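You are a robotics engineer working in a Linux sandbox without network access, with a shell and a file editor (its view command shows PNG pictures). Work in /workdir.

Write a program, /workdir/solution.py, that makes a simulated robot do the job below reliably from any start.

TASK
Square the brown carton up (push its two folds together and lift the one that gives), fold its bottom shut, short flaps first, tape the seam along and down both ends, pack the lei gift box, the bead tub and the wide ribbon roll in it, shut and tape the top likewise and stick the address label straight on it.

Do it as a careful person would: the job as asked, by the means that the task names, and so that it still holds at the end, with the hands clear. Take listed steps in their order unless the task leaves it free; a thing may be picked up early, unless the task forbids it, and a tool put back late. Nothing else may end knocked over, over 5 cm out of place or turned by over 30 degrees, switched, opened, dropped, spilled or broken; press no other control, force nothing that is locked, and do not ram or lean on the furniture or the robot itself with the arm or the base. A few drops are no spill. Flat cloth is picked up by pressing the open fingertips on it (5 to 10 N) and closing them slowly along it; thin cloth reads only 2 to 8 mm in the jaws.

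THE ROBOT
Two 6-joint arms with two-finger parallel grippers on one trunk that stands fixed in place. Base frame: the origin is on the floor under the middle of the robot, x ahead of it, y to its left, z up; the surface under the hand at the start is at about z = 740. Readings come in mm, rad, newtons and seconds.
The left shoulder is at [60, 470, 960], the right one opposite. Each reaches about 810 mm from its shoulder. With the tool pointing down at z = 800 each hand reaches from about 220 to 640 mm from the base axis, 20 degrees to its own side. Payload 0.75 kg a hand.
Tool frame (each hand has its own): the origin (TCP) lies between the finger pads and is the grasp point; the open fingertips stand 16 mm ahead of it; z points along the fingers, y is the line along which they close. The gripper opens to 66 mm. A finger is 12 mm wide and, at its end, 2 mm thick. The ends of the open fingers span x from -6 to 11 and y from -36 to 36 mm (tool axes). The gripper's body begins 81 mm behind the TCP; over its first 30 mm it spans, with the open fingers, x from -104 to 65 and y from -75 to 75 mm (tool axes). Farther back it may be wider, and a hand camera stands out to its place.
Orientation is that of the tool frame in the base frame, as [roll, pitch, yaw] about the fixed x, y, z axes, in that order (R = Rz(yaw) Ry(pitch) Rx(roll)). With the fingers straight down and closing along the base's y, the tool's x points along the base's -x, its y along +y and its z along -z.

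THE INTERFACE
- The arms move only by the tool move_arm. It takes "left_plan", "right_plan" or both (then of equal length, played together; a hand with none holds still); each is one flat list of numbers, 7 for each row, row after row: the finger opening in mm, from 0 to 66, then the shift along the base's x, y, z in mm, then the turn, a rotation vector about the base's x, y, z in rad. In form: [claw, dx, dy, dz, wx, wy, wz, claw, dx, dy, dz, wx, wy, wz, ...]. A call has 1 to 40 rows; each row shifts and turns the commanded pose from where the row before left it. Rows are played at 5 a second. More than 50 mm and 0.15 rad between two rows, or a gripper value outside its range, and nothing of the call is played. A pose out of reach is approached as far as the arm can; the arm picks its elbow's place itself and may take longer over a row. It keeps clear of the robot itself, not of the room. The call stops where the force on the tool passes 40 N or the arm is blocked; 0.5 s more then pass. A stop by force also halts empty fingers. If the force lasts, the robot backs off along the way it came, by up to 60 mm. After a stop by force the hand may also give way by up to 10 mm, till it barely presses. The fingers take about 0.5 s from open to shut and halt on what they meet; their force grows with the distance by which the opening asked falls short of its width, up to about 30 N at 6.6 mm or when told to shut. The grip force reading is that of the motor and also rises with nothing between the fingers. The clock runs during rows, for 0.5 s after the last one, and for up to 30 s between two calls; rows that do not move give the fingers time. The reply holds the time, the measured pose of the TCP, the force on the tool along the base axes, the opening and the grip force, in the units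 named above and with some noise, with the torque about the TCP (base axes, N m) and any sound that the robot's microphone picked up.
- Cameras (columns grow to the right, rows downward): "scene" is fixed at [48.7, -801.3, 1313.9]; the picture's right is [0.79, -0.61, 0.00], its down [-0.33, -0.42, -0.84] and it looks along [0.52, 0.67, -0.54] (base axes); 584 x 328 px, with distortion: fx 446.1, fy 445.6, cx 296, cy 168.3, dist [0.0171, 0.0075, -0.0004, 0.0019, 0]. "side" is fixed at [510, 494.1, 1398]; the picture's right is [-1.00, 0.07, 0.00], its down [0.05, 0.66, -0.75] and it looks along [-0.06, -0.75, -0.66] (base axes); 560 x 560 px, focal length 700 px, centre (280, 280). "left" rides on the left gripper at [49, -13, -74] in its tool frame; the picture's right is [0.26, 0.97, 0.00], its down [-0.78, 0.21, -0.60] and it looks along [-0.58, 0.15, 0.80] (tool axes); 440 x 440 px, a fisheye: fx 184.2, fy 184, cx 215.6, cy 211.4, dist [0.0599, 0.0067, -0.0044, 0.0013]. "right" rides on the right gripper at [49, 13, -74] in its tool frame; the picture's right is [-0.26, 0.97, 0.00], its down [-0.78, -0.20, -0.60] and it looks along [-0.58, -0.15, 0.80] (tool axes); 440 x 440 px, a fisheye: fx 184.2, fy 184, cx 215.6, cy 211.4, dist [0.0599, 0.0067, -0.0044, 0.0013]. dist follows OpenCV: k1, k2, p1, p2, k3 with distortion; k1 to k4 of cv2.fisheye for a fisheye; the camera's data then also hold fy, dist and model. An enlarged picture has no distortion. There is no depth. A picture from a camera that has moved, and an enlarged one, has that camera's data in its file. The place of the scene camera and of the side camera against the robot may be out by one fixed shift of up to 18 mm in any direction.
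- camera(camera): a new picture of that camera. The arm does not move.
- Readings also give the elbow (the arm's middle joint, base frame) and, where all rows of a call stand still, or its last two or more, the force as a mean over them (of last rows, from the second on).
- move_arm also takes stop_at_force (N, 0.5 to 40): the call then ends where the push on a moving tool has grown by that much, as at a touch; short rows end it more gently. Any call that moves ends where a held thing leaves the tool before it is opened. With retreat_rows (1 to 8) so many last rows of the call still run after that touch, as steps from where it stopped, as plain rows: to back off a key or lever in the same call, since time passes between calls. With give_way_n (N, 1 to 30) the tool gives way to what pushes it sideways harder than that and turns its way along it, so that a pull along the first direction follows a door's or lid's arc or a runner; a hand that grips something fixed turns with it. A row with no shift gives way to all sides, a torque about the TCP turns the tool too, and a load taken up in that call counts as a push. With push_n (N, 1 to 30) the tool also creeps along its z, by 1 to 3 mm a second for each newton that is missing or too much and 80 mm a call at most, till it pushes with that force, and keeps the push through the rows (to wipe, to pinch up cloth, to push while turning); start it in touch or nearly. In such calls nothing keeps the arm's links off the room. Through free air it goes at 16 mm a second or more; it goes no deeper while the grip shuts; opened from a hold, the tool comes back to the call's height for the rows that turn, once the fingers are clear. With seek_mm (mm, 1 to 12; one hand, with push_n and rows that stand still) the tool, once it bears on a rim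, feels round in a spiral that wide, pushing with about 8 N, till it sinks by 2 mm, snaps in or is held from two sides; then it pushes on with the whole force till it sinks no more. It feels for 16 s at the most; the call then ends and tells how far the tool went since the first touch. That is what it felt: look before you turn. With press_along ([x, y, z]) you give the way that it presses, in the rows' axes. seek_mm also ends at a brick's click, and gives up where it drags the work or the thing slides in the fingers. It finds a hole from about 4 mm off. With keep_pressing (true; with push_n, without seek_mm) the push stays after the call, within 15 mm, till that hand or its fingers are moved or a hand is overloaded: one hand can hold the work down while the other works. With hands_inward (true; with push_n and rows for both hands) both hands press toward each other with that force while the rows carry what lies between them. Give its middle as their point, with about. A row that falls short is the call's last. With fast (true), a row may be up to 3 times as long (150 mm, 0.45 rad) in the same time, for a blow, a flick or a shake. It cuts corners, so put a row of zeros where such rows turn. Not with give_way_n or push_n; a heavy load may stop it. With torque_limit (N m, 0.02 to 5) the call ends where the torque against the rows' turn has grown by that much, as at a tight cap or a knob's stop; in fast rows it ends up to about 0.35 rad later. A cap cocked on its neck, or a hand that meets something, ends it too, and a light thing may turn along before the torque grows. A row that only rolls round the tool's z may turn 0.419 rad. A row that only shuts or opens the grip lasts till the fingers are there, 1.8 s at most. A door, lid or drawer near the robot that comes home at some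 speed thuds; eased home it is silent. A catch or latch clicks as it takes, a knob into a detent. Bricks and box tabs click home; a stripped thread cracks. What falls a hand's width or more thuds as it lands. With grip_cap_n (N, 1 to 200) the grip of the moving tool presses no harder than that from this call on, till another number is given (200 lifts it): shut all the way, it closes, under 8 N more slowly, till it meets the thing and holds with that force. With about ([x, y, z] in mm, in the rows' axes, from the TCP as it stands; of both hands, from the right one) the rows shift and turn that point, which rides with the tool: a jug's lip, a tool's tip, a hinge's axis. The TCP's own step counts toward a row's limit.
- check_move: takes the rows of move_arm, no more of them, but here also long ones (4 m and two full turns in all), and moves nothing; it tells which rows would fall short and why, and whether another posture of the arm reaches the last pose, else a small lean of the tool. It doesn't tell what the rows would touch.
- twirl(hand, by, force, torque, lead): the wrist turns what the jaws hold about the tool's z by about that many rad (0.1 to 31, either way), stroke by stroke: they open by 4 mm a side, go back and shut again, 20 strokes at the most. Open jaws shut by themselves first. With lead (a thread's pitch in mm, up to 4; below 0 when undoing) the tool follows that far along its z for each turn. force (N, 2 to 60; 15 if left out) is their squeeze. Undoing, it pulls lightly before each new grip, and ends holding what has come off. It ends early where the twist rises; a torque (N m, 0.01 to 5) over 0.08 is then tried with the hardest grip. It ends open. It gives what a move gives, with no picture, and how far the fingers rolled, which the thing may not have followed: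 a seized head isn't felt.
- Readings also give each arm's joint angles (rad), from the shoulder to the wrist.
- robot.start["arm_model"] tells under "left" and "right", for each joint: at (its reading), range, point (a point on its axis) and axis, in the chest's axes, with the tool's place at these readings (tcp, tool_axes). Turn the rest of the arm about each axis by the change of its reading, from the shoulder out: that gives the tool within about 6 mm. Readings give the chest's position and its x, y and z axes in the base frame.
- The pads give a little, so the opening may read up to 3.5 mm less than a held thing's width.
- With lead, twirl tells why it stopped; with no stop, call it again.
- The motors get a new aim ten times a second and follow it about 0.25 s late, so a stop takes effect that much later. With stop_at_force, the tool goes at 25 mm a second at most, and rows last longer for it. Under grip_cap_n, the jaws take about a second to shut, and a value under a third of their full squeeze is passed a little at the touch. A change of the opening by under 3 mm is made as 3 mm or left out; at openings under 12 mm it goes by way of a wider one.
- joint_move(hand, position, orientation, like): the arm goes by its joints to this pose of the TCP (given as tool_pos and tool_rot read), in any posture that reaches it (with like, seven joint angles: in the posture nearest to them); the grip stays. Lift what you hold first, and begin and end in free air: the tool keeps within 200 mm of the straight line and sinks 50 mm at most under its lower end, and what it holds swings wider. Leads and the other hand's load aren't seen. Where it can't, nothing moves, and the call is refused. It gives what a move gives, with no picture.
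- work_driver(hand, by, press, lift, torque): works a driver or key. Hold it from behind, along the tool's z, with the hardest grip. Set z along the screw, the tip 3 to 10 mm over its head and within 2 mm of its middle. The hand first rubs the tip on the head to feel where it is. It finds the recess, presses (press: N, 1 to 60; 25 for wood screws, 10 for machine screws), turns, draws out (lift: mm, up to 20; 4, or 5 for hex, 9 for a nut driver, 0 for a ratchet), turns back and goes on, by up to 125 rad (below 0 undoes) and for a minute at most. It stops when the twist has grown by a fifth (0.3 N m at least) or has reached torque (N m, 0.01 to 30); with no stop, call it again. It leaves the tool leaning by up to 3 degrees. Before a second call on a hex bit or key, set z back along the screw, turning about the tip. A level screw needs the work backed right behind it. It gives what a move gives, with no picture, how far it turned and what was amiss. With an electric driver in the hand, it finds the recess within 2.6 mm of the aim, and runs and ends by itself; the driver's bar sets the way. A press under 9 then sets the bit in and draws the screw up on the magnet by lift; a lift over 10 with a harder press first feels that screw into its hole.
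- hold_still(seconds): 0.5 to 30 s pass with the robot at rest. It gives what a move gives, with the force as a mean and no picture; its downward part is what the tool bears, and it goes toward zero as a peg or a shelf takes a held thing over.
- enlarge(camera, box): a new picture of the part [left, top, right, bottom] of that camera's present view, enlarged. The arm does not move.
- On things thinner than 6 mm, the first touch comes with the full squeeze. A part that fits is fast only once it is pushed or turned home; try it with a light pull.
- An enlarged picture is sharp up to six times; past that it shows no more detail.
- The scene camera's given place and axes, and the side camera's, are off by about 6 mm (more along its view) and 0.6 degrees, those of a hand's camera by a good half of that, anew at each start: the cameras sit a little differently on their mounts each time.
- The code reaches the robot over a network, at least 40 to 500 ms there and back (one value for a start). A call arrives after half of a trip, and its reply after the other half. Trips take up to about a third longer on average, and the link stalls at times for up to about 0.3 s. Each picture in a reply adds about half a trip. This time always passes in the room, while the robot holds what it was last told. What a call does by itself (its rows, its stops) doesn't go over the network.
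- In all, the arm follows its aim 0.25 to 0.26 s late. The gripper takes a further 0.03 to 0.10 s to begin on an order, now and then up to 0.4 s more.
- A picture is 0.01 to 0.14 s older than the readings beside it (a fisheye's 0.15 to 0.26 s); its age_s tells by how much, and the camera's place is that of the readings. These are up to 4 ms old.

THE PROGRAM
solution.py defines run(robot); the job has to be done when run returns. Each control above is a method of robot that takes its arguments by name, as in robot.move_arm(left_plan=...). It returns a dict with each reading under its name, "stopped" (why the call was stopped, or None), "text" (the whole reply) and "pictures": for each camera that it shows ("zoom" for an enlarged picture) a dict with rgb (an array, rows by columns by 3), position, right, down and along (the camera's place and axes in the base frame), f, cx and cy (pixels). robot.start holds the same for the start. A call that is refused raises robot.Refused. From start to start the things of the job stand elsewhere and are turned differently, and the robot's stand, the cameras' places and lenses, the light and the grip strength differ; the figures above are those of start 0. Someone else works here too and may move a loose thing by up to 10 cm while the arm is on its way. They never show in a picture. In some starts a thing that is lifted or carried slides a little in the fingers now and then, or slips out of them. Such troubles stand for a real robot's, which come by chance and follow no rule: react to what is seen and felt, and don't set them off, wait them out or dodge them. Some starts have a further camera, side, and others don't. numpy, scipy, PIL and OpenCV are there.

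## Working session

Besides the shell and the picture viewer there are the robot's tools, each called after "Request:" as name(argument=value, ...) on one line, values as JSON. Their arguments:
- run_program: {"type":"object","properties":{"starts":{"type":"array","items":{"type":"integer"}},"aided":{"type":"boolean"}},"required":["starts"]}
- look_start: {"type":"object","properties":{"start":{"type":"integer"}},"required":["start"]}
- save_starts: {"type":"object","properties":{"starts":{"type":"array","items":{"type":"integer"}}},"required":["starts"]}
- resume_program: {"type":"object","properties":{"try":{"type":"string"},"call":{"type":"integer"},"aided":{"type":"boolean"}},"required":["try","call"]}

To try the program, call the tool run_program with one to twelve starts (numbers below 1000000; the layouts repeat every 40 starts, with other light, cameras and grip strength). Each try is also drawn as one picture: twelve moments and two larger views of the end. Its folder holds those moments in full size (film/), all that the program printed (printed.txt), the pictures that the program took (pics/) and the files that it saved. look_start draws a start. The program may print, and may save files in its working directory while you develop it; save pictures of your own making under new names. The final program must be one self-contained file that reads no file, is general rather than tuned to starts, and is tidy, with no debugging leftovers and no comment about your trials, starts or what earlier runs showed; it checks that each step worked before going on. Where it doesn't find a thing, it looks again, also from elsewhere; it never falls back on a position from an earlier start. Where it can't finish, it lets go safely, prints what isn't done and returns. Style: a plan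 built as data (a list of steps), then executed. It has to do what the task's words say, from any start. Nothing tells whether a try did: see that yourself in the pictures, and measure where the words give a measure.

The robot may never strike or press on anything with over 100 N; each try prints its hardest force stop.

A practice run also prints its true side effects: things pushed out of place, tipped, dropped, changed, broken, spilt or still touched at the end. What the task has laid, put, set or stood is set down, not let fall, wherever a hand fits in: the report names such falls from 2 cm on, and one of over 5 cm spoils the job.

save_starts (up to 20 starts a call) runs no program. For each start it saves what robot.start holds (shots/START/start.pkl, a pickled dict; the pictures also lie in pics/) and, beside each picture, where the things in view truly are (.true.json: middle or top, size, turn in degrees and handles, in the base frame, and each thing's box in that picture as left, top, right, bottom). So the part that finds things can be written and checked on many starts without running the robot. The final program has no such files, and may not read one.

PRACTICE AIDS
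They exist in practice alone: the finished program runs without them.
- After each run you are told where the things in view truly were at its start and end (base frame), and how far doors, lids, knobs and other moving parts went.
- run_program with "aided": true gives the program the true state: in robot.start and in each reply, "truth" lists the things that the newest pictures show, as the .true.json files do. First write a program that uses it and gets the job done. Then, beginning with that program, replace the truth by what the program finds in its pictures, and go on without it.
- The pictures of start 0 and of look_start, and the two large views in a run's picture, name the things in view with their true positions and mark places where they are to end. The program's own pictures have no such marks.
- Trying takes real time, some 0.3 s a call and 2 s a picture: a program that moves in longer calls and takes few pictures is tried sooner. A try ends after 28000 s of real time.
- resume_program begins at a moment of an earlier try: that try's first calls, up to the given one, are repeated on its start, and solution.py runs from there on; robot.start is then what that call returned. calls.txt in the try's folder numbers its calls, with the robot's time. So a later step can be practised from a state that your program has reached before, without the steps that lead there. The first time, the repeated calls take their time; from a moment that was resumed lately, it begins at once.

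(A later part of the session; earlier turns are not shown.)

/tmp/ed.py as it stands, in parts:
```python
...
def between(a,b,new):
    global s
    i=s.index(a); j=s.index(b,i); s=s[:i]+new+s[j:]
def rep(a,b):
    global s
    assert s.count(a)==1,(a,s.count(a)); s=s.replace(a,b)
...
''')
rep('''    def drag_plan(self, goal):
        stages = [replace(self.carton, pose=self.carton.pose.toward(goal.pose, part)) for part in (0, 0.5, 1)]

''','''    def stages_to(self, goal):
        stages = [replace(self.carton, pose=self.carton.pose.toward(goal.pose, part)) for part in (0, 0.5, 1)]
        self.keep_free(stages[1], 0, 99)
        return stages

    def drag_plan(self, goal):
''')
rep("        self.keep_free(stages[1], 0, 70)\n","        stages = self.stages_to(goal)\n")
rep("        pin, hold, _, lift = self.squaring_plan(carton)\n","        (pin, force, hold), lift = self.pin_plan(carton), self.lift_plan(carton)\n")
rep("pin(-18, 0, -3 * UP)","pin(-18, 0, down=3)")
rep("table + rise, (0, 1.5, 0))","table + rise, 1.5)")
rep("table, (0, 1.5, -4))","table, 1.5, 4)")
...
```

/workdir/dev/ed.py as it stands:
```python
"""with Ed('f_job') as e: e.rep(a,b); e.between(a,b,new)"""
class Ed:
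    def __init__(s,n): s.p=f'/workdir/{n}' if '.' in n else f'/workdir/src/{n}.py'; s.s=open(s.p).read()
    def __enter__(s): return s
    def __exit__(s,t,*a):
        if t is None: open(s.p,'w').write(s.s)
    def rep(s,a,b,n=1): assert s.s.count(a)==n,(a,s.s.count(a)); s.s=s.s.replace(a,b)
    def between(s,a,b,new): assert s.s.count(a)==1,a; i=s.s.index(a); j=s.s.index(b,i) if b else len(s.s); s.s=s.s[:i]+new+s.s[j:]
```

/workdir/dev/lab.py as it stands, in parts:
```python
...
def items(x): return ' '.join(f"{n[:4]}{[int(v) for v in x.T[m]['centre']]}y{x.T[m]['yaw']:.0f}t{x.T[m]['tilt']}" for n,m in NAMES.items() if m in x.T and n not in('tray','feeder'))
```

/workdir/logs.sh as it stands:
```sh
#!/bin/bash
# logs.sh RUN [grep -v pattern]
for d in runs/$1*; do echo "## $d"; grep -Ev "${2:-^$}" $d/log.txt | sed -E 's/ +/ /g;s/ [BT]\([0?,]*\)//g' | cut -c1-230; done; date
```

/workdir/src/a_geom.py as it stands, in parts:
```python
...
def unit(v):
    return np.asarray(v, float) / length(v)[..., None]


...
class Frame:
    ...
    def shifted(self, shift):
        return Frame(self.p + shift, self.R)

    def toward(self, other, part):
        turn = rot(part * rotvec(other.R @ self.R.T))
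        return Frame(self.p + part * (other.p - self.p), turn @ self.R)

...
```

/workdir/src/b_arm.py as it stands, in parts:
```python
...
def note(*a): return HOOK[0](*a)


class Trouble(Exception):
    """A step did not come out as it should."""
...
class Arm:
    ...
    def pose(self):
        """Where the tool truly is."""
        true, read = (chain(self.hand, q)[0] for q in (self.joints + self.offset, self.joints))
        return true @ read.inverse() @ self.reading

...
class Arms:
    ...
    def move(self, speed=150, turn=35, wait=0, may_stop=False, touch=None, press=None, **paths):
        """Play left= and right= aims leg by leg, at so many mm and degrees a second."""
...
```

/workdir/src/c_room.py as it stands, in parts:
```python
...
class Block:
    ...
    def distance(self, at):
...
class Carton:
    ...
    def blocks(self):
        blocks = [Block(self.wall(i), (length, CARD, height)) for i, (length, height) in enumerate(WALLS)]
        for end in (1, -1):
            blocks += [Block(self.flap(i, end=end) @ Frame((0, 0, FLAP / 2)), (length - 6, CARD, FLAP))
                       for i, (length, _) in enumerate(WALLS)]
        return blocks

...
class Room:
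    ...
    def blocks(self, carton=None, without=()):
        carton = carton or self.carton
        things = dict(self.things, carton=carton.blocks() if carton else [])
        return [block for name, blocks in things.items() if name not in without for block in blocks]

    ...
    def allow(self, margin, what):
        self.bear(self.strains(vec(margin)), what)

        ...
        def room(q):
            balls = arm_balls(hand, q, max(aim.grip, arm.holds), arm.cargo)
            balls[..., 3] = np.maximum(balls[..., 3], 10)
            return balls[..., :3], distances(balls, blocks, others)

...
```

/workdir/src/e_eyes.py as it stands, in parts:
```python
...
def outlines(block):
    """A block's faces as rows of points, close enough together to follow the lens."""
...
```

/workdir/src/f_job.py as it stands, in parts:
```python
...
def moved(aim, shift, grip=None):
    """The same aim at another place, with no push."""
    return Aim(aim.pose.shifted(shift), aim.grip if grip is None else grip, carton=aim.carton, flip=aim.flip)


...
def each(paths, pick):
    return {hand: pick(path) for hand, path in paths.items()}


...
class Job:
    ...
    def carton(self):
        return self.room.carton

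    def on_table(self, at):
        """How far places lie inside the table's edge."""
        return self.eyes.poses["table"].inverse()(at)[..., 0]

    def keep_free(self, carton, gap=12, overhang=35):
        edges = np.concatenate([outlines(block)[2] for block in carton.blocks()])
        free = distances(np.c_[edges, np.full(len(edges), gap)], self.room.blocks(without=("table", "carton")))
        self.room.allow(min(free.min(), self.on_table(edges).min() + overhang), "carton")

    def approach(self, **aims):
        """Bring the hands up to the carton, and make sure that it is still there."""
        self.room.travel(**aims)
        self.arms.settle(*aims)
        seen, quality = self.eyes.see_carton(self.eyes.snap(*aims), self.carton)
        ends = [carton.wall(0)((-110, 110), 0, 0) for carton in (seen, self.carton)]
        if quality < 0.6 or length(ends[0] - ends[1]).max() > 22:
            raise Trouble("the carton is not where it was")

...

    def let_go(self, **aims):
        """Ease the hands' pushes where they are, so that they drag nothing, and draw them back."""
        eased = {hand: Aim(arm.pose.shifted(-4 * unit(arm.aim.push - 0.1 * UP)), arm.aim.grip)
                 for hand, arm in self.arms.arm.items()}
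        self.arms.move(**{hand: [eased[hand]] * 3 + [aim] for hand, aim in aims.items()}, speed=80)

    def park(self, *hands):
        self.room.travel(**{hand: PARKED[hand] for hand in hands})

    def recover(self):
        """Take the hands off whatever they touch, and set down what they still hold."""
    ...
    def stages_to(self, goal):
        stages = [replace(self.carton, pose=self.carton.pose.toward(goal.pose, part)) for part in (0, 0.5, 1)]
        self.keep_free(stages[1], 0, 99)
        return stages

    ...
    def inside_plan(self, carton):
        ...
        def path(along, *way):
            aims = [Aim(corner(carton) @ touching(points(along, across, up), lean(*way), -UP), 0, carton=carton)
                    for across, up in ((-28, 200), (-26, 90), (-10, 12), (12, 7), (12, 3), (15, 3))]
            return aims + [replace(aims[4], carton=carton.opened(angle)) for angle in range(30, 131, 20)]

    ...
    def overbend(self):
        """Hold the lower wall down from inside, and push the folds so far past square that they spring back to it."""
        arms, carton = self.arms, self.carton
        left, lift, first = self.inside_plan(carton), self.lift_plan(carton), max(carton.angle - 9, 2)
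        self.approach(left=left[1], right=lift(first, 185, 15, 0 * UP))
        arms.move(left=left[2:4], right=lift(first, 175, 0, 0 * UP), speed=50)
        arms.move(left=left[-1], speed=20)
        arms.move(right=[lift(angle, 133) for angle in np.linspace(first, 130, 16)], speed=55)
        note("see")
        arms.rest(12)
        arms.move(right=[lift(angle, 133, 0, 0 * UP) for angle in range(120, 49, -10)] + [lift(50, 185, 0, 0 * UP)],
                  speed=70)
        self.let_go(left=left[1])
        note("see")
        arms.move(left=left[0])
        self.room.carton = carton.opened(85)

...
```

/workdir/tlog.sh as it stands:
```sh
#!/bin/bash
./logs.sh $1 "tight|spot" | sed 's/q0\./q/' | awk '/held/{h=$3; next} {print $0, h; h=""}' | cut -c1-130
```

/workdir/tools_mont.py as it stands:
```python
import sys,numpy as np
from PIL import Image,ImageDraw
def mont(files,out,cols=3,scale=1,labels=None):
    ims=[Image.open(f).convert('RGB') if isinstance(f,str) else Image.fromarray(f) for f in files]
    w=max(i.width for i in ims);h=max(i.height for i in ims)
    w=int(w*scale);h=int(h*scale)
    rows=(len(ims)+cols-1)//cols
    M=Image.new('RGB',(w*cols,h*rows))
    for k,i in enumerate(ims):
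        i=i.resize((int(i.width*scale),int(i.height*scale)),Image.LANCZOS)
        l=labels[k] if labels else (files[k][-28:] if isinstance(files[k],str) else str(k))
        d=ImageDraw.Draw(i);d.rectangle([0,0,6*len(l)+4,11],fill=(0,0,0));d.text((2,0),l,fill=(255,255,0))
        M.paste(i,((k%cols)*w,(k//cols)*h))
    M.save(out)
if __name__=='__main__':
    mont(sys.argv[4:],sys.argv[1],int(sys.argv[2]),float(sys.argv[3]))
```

View /workdir/tmp/m.png

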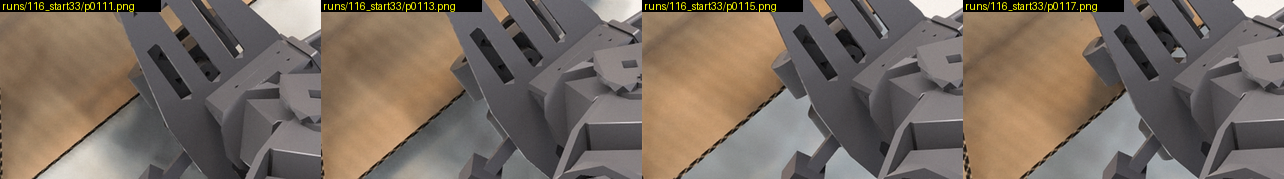

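```bash
cd /workdir; PYTHONPATH=dev python3 - <<'E'
from ed import *
with Ed('f_job') as e:
    e.between("    def keep_free(","    def approach(",'''    def clearances(self, carton):
        """How far a carton is from the other things, and how far inside the table's edge."""
        edges = np.concatenate([outlines(block)[2] for block in carton.blocks()])
        others = self.room.blocks(without=("table", "carton"))
        return vec(min(block.distance(edges).min() for block in others), self.on_table(edges).min())

    def keep_free(self, carton, gap=12, overhang=35):
        self.room.allow(min(self.clearances(carton) + (-gap, overhang)), "carton")

''')
    e.between("    def stages_to(","    def drag_plan(",'''    def stages_to(self, goal):
        """The carton on its way to a goal; it first draws aside where it would brush something."""
        needed = min(self.clearances(self.carton)[0], 5)
        for aside in (0, 15, 30):
            first = self.carton.pose.shifted((0, -aside, 0))
            stages = [replace(self.carton, pose=first.toward(goal.pose, part)) for part in np.linspace(0, 1, 7)]
            if all(self.clearances(stage)[0] >= needed for stage in stages[1:-1]):
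                return [self.carton] * (aside > 0) + stages[::3]
        raise Trouble("the carton has no room")

''')
    e.between("    def let_go(","    def park(",'''    def let_go(self, **aims):
        """Ease the hands' pushes and part the fingers, so that they drag nothing along, and draw them back."""
        paths = {}
        for hand, aim in aims.items():
            arm = self.arms[hand]
            eased = Aim(arm.pose.shifted(-5 * unit(arm.aim.push - 0.1 * UP)), arm.aim.grip)
            paths[hand] = [eased] + [moved(each, 0, max(each.grip, 12)) for each in [eased] * 3 + [aim]]
        self.arms.move(**paths, speed=80)

''')
    e.rep("""        self.let_go(left=left[1])
        note("see")
        arms.move(left=left[0])""","""        self.let_go(left=left[2])
        arms.move(left=left[1::-1], speed=100)
        note("see")""")
    e.rep("(-26, 90), (-10, 12)","(-26, 90), (-18, 10)")
E
for s in 6 11; do ./tlog.sh 115_start$s | awk '/== 6/{p=1} p' | head -40; done
```

```text
312 == 6 tape the bottom t703 04:16 
315 gun (445,-681) (0) q97 err(-5,0,0,1,0) 
330 appr (362,-198,-55) a89 (49,92,61,91) q97 err(-3,-3,0,1) a(88) B(52,92,53,91) T(?,?,1,0) (126,33,146)
334 roll (139.2, 12.5, -58, (0, 0)) (-11,-17,4) (0,0,0) (124,33,147)
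337 roll (139.2, 12.5, -58, (0, 0)) (-2,-4,0) (-8,-11,3) (124,34,148)
340 roll (125.2, 12.5, -58, (-6, 0)) (5,3,0) (-9,-13,3) (125,33,146)
343 roll (125.2, 29.5, -58, (-6, 1)) (0,2,8) (-9,-12,4) (126,23,148)
346 roll (125.2, 44.5, -58, (-6, 0)) (-2,1,8) (-9,-11,2) (126,15,147)
349 roll (126.2, 72.5, -50, (0, 1)) (-1,-4,-3) (-9,-10,3) (125,15,148)
352 roll (91.2, 72.5, -30, (-1, 0)) (8,-3,-6) (-10,-13,1) (125,23,148)
355 roll (91.2, 72.5, -30, (-1, 0)) (4,-1,0) (-8,-15,1) (125,25,150)
358 roll (91.2, 64.5, -20, (-1, -8)) (7,5,0) (-7,-16,0) (126,36,150)
361 roll (60, 64.5, -5, (-3, -9)) (16,4,1) (-9,-12,0) (126,37,149)
364 roll (60, 64.5, -5, (-3, -9)) (11,7,1) (2,-9,0) (130,44,144)
367 roll (60, 64.5, -5, (-3, -9)) (-61,6,21) (5,-9,0) (132,16,152)
367 TROUBLE the roller is not on the carton ['tape:812', 'roll:779']  
379 plac (361,-192,-55) a86 (90,90,90,90) q98 err(-5,-1,-1,1) a(88) B(90,92,90,91) T(2,?,-1,0) 
382 gun (448,-685) (-1) q97 err(-6,0,0,0,0) 
397 appr (359,-190,-55) a86 (90,90,90,90) q97 err(-7,1,-1,1) a(88) B(90,92,90,91) T(?,?,-1,0) (130,32,144)
401 roll (139.2, 12.5, -58, (0, 0)) (-8,-16,3) (0,0,0) (130,34,143)
404 roll (139.2, 12.5, -58, (0, 0)) (-3,-7,2) (-6,-11,4) (128,34,143)
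407 roll (139.2, 12.5, -58, (0, 0)) (0,-1,-3) (-7,-15,6) (127,36,143)
410 roll (125.2, 12.5, -58, (-6, 0)) (3,5,5) (-7,-15,6) (129,32,143)
413 roll (125.2, 29.5, -58, (-6, 1)) (1,5,6) (-7,-13,7) (133,25,141)
416 roll (125.2, 44.5, -58, (-6, 0)) (-1,2,10) (-7,-12,6) (135,16,141)
419 roll (126.2, 72.5, -50, (0, 1)) (0,-8,-4) (-7,-12,7) (134,16,145)
422 roll (126.2, 72.5, -50, (0, 1)) (-1,-2,-5) (-8,-16,4) (133,19,143)
425 roll (91.2, 72.5, -30, (-1, 0)) (10,-1,-8) (-8,-17,3) (132,28,143)
428 roll (91.2, 72.5, -30, (-1, 0)) (0,-2,1) (-7,-18,1) (130,28,145)
431 roll (91.2, 64.5, -20, (-1, -8)) (7,4,0) (-6,-17,2) (131,37,145)
434 roll (60, 64.5, -5, (-3, -9)) (17,6,0) (-7,-14,2) (131,38,142)
437 roll (60, 64.5, -5, (-3, -9)) (10,5,2) (4,-12,2) (134,43,139)
440 roll (30, 64.5, 0, (-3, -9)) (2,4,-1) (7,-11,2) (136,40,136)
441 see err(-8,3,-1,1) a(88) B(90,92,90,91) T(3,?,-2,0) 
447 appr (360,-191,-56) a86 (90,90,90,90) q97 err(-6,2,-1,0) a(88) B(90,92,90,91) T(2,?,?,0) 
451 roll (-30, 64.5, 5, (-4, -9)) (10,7,0) (11,-11,2) (139,38,132)
454 roll (-70, 64.5, 10, (-4, -9)) (-1,9,2) (18,-9,2) (147,33,128)
457 roll (-70, 64.5, 10, (-4, -9)) (4,12,2) (22,-9,2) (153,34,121)
460 roll (-70, 64.5, 10, (-4, -9)) (3,12,-1) (24,-7,2) (159,35,110)
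463 roll (-70, 64.5, 10, (-4, -9)) (0,2,-1) (25,-7,2) (161,34,107)
262 == 6 tape the bottom t576 04:14 
268 appr (376,-260,-41) a53 (85,24,11,91) q88 err(-71,-1,-30,31) a(92) B(69,91,53,90) T(10,0,3,?) 
268 TROUBLE the carton is not where it was ['tape:804', 'ready:254', 'bring:247', 'slide:222', 'approach:135']  
276 plac (428,-220,-73) a86 (40,71,91,91) q96 err(-1,1,0,-1) a(88) B(38,90,53,89) T(?,0,1,0) 
282 appr (429,-217,-73) a88 (37,51,91,92) q92 err(0,2,0,-1) a(88) B(38,90,53,89) T(7,0,1,?) 
292 plac (392,-139,-71) a87 (28,86,55,74) q95 err(1,4,-4,0) a(87) B(38,92,52,89) T(7,?,1,1) 
298 appr (393,-137,-76) a87 (23,83,53,69) q96 err(1,13,-4,-5) a(87) B(38,92,52,89) T(7,1,1,?) 
306 plac (393,-227,-58) a86 (45,87,53,83) q96 err(-1,1,0,0) a(87) B(38,92,51,89) T(?,?,1,0) 
309 gun (468,-680) (1) q97 err(-3,0,0,0,0) 
322 appr (392,-226,-58) a87 (66,78,50,90) q96 err(-1,1,0,0) a(87) B(38,92,51,89) T(?,?,1,0) (134,33,138)
326 roll (139.2, 12.5, -58, (0, 0)) (1,-1,1) (0,0,0) (134,33,140)
329 roll (125.2, 12.5, -58, (-6, 0)) (4,4,-1) (0,0,0) (135,33,139)
332 roll (125.2, 29.5, -58, (-6, 1)) (0,5,3) (0,2,-1) (137,29,138)
335 roll (125.2, 44.5, -58, (-6, 0)) (-1,2,4) (0,4,-1) (137,28,138)
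338 roll (126.2, 72.5, -50, (0, 1)) (1,-5,-4) (0,5,2) (137,29,138)
341 roll (91.2, 72.5, -30, (-1, 0)) (4,-3,1) (0,1,-1) (136,29,139)
344 roll (91.2, 64.5, -20, (-1, -8)) (4,5,3) (3,0,-1) (137,36,138)
347 roll (60, 64.5, -5, (-3, -9)) (15,1,2) (2,2,-1) (137,37,137)
350 roll (60, 64.5, -5, (-3, -9)) (4,1,0) (11,3,-1) (136,38,135)
353 roll (30, 64.5, 0, (-3, -9)) (1,1,0) (13,3,-1) (137,39,134)
354 see err(-12,-4,-2,1) a(88) B(90,92,90,90) T(16,?,-7,0) 
360 appr (398,-223,-58) a86 (90,90,90,90) q96 err(-2,0,-2,1) a(88) B(90,92,90,90) T(13,?,?,0) 
364 roll (-30, 64.5, 5, (-4, -9)) (8,3,1) (14,3,-1) (139,38,132)
367 roll (-70, 64.5, 10, (-4, -9)) (-2,7,2) (20,3,-1) (145,36,128)
370 roll (-70, 64.5, 10, (-4, -9)) (-1,0,0) (20,3,-1) (145,34,127)
373 roll (-103.2, 64.5, 12, (-4, -8)) (-1,1,0) (21,3,-1) (145,34,127)
376 roll (-133.2, 67.5, 64, (-2, 1)) (-13,1,3) (20,3,-1) (144,35,129)
379 roll (-133.2, 67.5, 64, (-2, 1)) (-5,2,-1) (11,5,1) (146,33,127)
382 roll (-133.2, 38.5, 70, (0, -1)) (-6,-2,3) (8,5,1) (145,34,127)
383 see err(-16,-8,-4,1) a(88) B(90,92,90,90) T(18,?,?,0) 
384 TROUBLE the left arm has no room ['tape:808', 'press_top:800', 'choose:70', 'choose:213', 'bear:166'] [-5.1 39.1 5.7 99. ] 
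397 plac (396,-227,-58) a86 (90,90,90,90) q97 err(-1,0,-3,0) a(88) B(90,92,90,90) T(?,?,-1,0) 
400 gun (467,-681) (0) q97 err(-4,0,0,0,0) 
415 appr (395,-224,-57) a86 (90,90,90,90) q97 err(-1,2,-3,1) a(88) B(90,92,90,90) T(?,?,-1,0) (132,33,141)
419 roll (139.2, 12.5, -58, (0, 0)) (-1,2,2) (0,0,0) (133,34,140)
422 roll (125.2, 12.5, -58, (-6, 0)) (2,4,1) (0,0,1) (135,32,140)
425 roll (125.2, 29.5, -58, (-6, 1)) (-1,2,1) (0,2,1) (135,31,140)
428 roll (125.2, 44.5, -58, (-6, 0)) (1,1,1) (0,4,1) (136,32,140)
431 roll (126.2, 72.5, -50, (0, 1)) (0,-6,-3) (0,4,2) (134,32,139)
434 roll (91.2, 72.5, -30, (-1, 0)) (3,-3,0) (0,1,0) (134,32,141)
```

```bash
cd /workdir; for s in 27 0; do ./tlog.sh 115_start$s | awk '/== 6/{p=1} p{print} p&&/TROUBLE/{exit}' | sed -E 's/ a\(.*//;s/roll //' ; done; grep -h " tape (" runs/115*/log.txt
```

```text
278 == 6 tape the bottom t612 04:15 
281 gun (418,-679) (2) q98 err(10,0,0,1,0) 
296 appr (358,-199,-53) a89 (56,90,67,94) q96 err(10,-3,0,1)
300 (139.2, 12.5, -58, (0, 0)) (-7,-15,3) (0,0,0) (124,33,149)
303 (139.2, 12.5, -58, (0, 0)) (1,-3,1) (-5,-10,3) (127,34,149)
306 (125.2, 12.5, -58, (-6, 0)) (2,3,1) (-6,-13,3) (128,33,149)
309 (125.2, 29.5, -58, (-6, 1)) (1,1,2) (-6,-12,3) (129,32,149)
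312 (125.2, 44.5, -58, (-6, 0)) (0,7,2) (-6,-11,3) (131,33,146)
315 (126.2, 72.5, -50, (0, 1)) (-1,-4,0) (-6,-10,6) (133,30,148)
318 (91.2, 72.5, -30, (-1, 0)) (1,-5,0) (-7,-13,3) (130,30,151)
321 (91.2, 64.5, -20, (-1, -8)) (2,6,2) (-6,-13,3) (131,36,150)
324 (60, 64.5, -5, (-3, -9)) (15,6,3) (-8,-10,3) (133,36,149)
327 (60, 64.5, -5, (-3, -9)) (5,0,-1) (2,-7,3) (132,38,147)
330 (30, 64.5, 0, (-3, -9)) (6,1,-1) (4,-8,3) (132,39,146)
331 see err(3,-2,-1,1)
337 appr (357,-197,-52) a87 (90,90,90,90) q97 err(5,-3,-1,2)
341 (-30, 64.5, 5, (-4, -9)) (11,7,2) (8,-8,3) (136,41,145)
344 (-30, 64.5, 5, (-4, -9)) (0,1,0) (14,-5,3) (137,39,144)
347 (-70, 64.5, 10, (-4, -9)) (-1,0,0) (16,-5,3) (136,36,144)
350 (-103.2, 64.5, 12, (-4, -8)) (2,2,-1) (17,-4,3) (136,37,143)
353 (-133.2, 67.5, 64, (-2, 1)) (-18,-2,-3) (17,-4,3) (140,32,141)
356 (-133.2, 67.5, 64, (-2, 1)) (-2,-1,0) (7,-8,4) (139,32,140)
359 (-133.2, 38.5, 70, (0, -1)) (-5,1,4) (5,-9,4) (138,32,140)
360 see err(4,-3,-3,1)
365 appr (361,-191,-52) a87 (90,90,90,90) q91 err(6,2,-2,0)
369 (-125.2, 38.5, 70, (6, 0)) (2,0,7) (1,-8,7) (135,42,138)
372 (-125.2, 4.5, 66, (6, -3)) (0,3,7) (1,-8,6) (134,45,139)
375 (-200.2, 32.5, 32, (0, 0)) (-5,-4,0) (1,-5,9) (134,45,140)
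376 see err(-2,-2,-2,-1)
389 plac (362,-189,-51) a87 (90,90,90,90) q98 err(7,1,-2,1)
389 tape (24,32,38,48,58,67,72,142,94,92,91,88,89,101,73,69,62,7,-36,-9) 
389 TROUBLE the tape has a gap ['tape:818']  
283 == 6 tape the bottom t668 04:15 
287 gun (458,-680) (1) q97 err(4,-3,0,1,0) 
302 appr (354,-205,-56) a92 (57,89,54,95) q97 err(2,-3,0,1)
306 (139.2, 12.5, -58, (0, 0)) (-7,0,3) (0,0,0) (124,31,144)
309 (139.2, 12.5, -58, (0, 0)) (-2,1,2) (-3,2,2) (124,31,145)
312 (125.2, 12.5, -58, (-6, 0)) (3,4,-1) (-4,2,3) (126,29,145)
315 (125.2, 29.5, -58, (-6, 1)) (-1,3,3) (-4,5,0) (125,24,145)
318 (125.2, 44.5, -58, (-6, 0)) (1,3,3) (-4,7,-1) (127,22,147)
321 (126.2, 72.5, -50, (0, 1)) (0,-8,0) (-4,8,-1) (126,23,147)
324 (126.2, 72.5, -50, (0, 1)) (2,-2,-1) (-4,4,0) (127,23,147)
327 (91.2, 72.5, -30, (-1, 0)) (0,0,1) (-4,2,-1) (126,24,146)
330 (91.2, 64.5, -20, (-1, -8)) (3,0,-1) (-4,2,1) (121,31,145)
333 (60, 64.5, -5, (-3, -9)) (14,4,0) (-6,4,1) (124,34,144)
336 (60, 64.5, -5, (-3, -9)) (7,1,3) (2,5,1) (125,39,145)
339 (30, 64.5, 0, (-3, -9)) (2,-1,0) (4,5,1) (124,39,144)
340 see err(-2,-5,0,1)
346 appr (351,-198,-56) a90 (90,90,90,90) q97 err(-1,0,0,1)
350 (-30, 64.5, 5, (-4, -9)) (1,-1,0) (5,5,1) (126,37,144)
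353 (-70, 64.5, 10, (-4, -9)) (-4,1,0) (7,3,1) (129,33,142)
356 (-103.2, 64.5, 12, (-4, -8)) (1,-3,0) (7,2,1) (127,32,144)
359 (-133.2, 67.5, 64, (-2, 1)) (-7,-1,-4) (8,2,1) (127,32,144)
362 (-133.2, 67.5, 64, (-2, 1)) (-5,0,-2) (4,1,-3) (127,31,145)
365 (-133.2, 38.5, 70, (0, -1)) (-4,0,3) (1,1,-4) (127,33,145)
366 see err(-1,-6,0,1)
372 appr (351,-196,-56) a90 (90,90,90,90) q97 err(-2,2,0,1)
376 (-125.2, 38.5, 70, (6, 0)) (3,0,5) (-2,1,-2) (123,42,143)
379 (-125.2, 4.5, 66, (6, -3)) (2,0,7) (-2,3,-4) (123,44,143)
382 (-200.2, 32.5, 32, (0, 0)) (-4,-4,-2) (-2,3,0) (122,42,143)
383 see err(-3,-2,0,1)
396 plac (353,-198,-56) a90 (90,90,90,90) q98 err(0,-1,0,0)
396 tape (50,47,50,55,63,72,77,143,128,101,101,100,97,98,101,96,91,28,-12,0) 
396 TROUBLE the tape has a gap ['tape:818']  
396    tape (50,47,50,55,63,72,77,143,128,101,101,100,97,98,101,96,91,28,-12,0)
515    tape (56,45,45,51,58,65,73,79,143,101,104,103,97,104,96,89,95,28,-8,-2)
626    tape (55,49,46,49,59,64,73,78,147,99,108,102,98,103,96,97,98,37,-11,1)
389    tape (24,32,38,48,58,67,72,142,94,92,91,88,89,101,73,69,62,7,-36,-9)
532    tape (51,53,52,53,57,63,68,74,137,114,93,90,86,84,88,86,84,12,-4,-1)
```

```bash
cd /workdir; cat dev/pics.py | head -20; ls runs/115_start0/pics | sed -n 1,3p; grep -n camera runs/115_start0/calls.txt | awk '$1+0>388 && $1+0<398'; grep -n camera runs/115_start27/calls.txt | awk '$1+0>381 && $1+0<391'; python3 dev/pics.py 115_start0 2 1.2 393 396; cp tmp/m.png tmp/a.png;  python3 dev/pics.py 115_start27 2 1.2 386 389; cp tmp/m.png tmp/b.png; python3 tools_mont.py tmp/m.png 1 0.9 tmp/a.png tmp/b.png
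```

```text
"""pics.py RUN COLS SCALE call... : upper parts of hand pictures -> tmp/m.png"""
import sys,glob,os
from PIL import Image,ImageDraw
def files(run):
    d=f'/workdir/runs/{run}/'
    cs=[int(c[0]) for c in (l.split() for l in open(d+'calls.txt')) if len(c)>3 and c[3] in('camera','enlarge')]
    ps=sorted(glob.glob(d+'pics/*.png'),key=lambda p:int(os.path.basename(p).split('_')[0]))
    return dict(zip(cs[::-1],ps[::-1]))
if __name__=='__main__':
    M=files(sys.argv[1]); c=int(sys.argv[2]); s=float(sys.argv[3]); ns=list(map(int,sys.argv[4:])); w,h=int(440*s),int(260*s)
    W=Image.new('RGB',(w*c,h*-(-len(ns)//c)))
    for i,n in enumerate(ns):
        W.paste(Image.open(M[n]).crop((0,0,440,260)).resize((w,h),Image.LANCZOS),(i%c*w,i//c*h)); ImageDraw.Draw(W).text((i%c*w,i//c*h),str(n),fill='yellow')
    W.save('/workdir/tmp/m.png')
000_left.json
000_left.png
000_right.json
393:393 861.2 s camera
396:396 869.2 s camera
386:386 789.0 s camera
389:389 796.0 s camera
```

View /workdir/tmp/m.png

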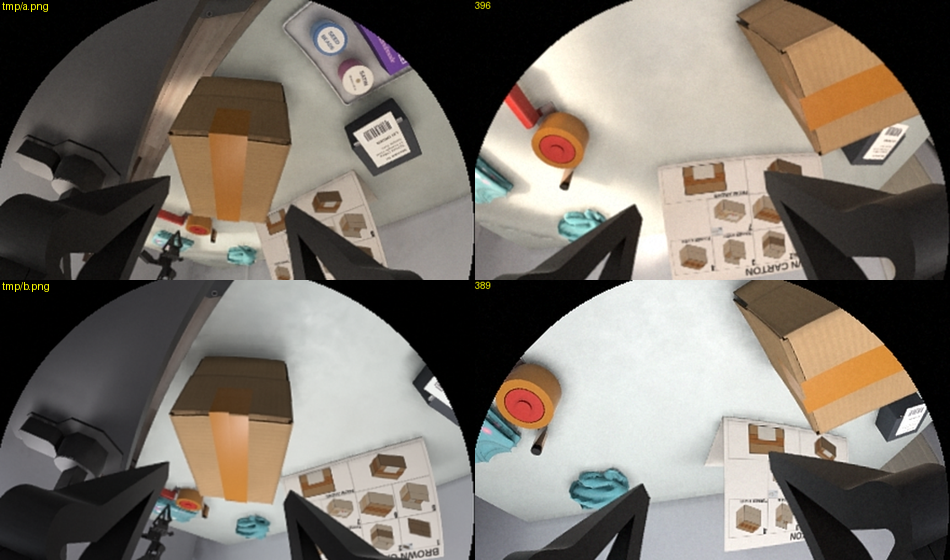

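```bash
cd /workdir; ./logs.sh 115_start11 | awk '/== 3/{p=1} /== 6/{exit} p' | sed 's/q0\./q/' | cut -c1-125
```

```text
168 == 3 stand it bottom up t364 04:10
168 spot bring (420,-275,-70,1) s2.5 2s
168 tight slide_plan right (44,-40,50,180) -1 (370,7,10,-1)
174 appr (443,-224,-107) a85 (0,0,0,0) q97 err(-1,0,0,-1) a(85) B(0,2,-1,0) T(0,0,1,?)
187 plac (424,-279,-72) a83 (0,0,0,0) q97 err(-1,-1,0,0) a(83) B(0,-1,-1,0) T(0,?,1,0)
187 spot bring (424,-279,-72,0) s1.0 0s
187 spot carry (350,-210,-59) s2.2 7s
195 appr (422,-279,-72) a83 (0,0,0,0) q98 err(-2,-1,0,0) a(83) B(0,-1,-1,0) T(0,0,1,0)
198 see err(139,-36,2,-12) a(91) B(?,-1,-1,0) T(0,0,1,0)
207 plac (353,-212,-59) a90 (0,2,0,1) q97 err(-1,-1,0,0) a(90) B(0,-1,-1,0) T(0,?,1,0)
207 == 4 fold the bottom's short flaps t466 04:12
207 spot bring (353,-212,-59,0) s1.6 0s
216 appr (353,-210,-60) a92 (-2,2,2,-1) q99 err(0,-1,0,-1) a(90) B(0,-1,-1,0)
218 see err(-2,3,0,0) a(89) B(0,82,-1,88) T(?,0,1,0)
227 plac (356,-216,-59) a88 (-2,48,0,50) q96 err(0,1,0,0) a(89) B(0,45,-1,48) T(0,?,1,0)
227 spot bring (356,-216,-59,0) s1.8 0s
232 appr (353,-214,-59) a90 (1,46,0,50) q99 err(-2,1,0,0) a(89) B(0,45,-1,48)
235 see err(0,2,0,1) a(88) B(0,154,-1,150)
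240 plac (356,-218,-60) a87 (-2,92,0,91) q97 err(-2,2,0,0) a(88) B(0,91,-1,90) T(?,0,1,0)
240 == 5 fold the bottom's long flaps t534 04:13
240 spot bring (356,-218,-60,0) s3.9 3s
245 appr (354,-219,-60) a88 (1,92,-1,91) q98 err(-3,1,0,0) a(88) B(0,91,-1,90) T(0,?,1,0)
247 bend 10.3 50.7
248 bend 10.9 48.3
249 bend 13.7 47.0
250 bend 51.1 60.6
251 bend 85.5 70.9
253 see err(-26,-11,0,-1) a(87) B(0,92,90,92) T(4,?,0,0)
257 see err(-43,-23,0,-1) a(88) B(2,97,91,94) T(18,?,-6,0)
262 plac (393,-196,-60) a87 (85,92,55,91) q93 err(-2,0,0,0) a(88) B(2,91,53,90) T(8,?,-1,0)
262 plac (393,-196,-61) a86 (84,92,54,91) q93 err(-3,1,0,-1) a(88) B(2,91,53,90) T(8,?,-1,0)
262 plac (393,-197,-61) a86 (84,92,55,72) q93 err(-3,1,0,-1) a(88) B(2,91,53,90) T(8,?,-1,0)
262 plac (406,-207,-8) a113 (94,104,48,28) q84 err(98,-51,0,52) a(88) B(2,91,53,90) T(8,?,-1,0)
```

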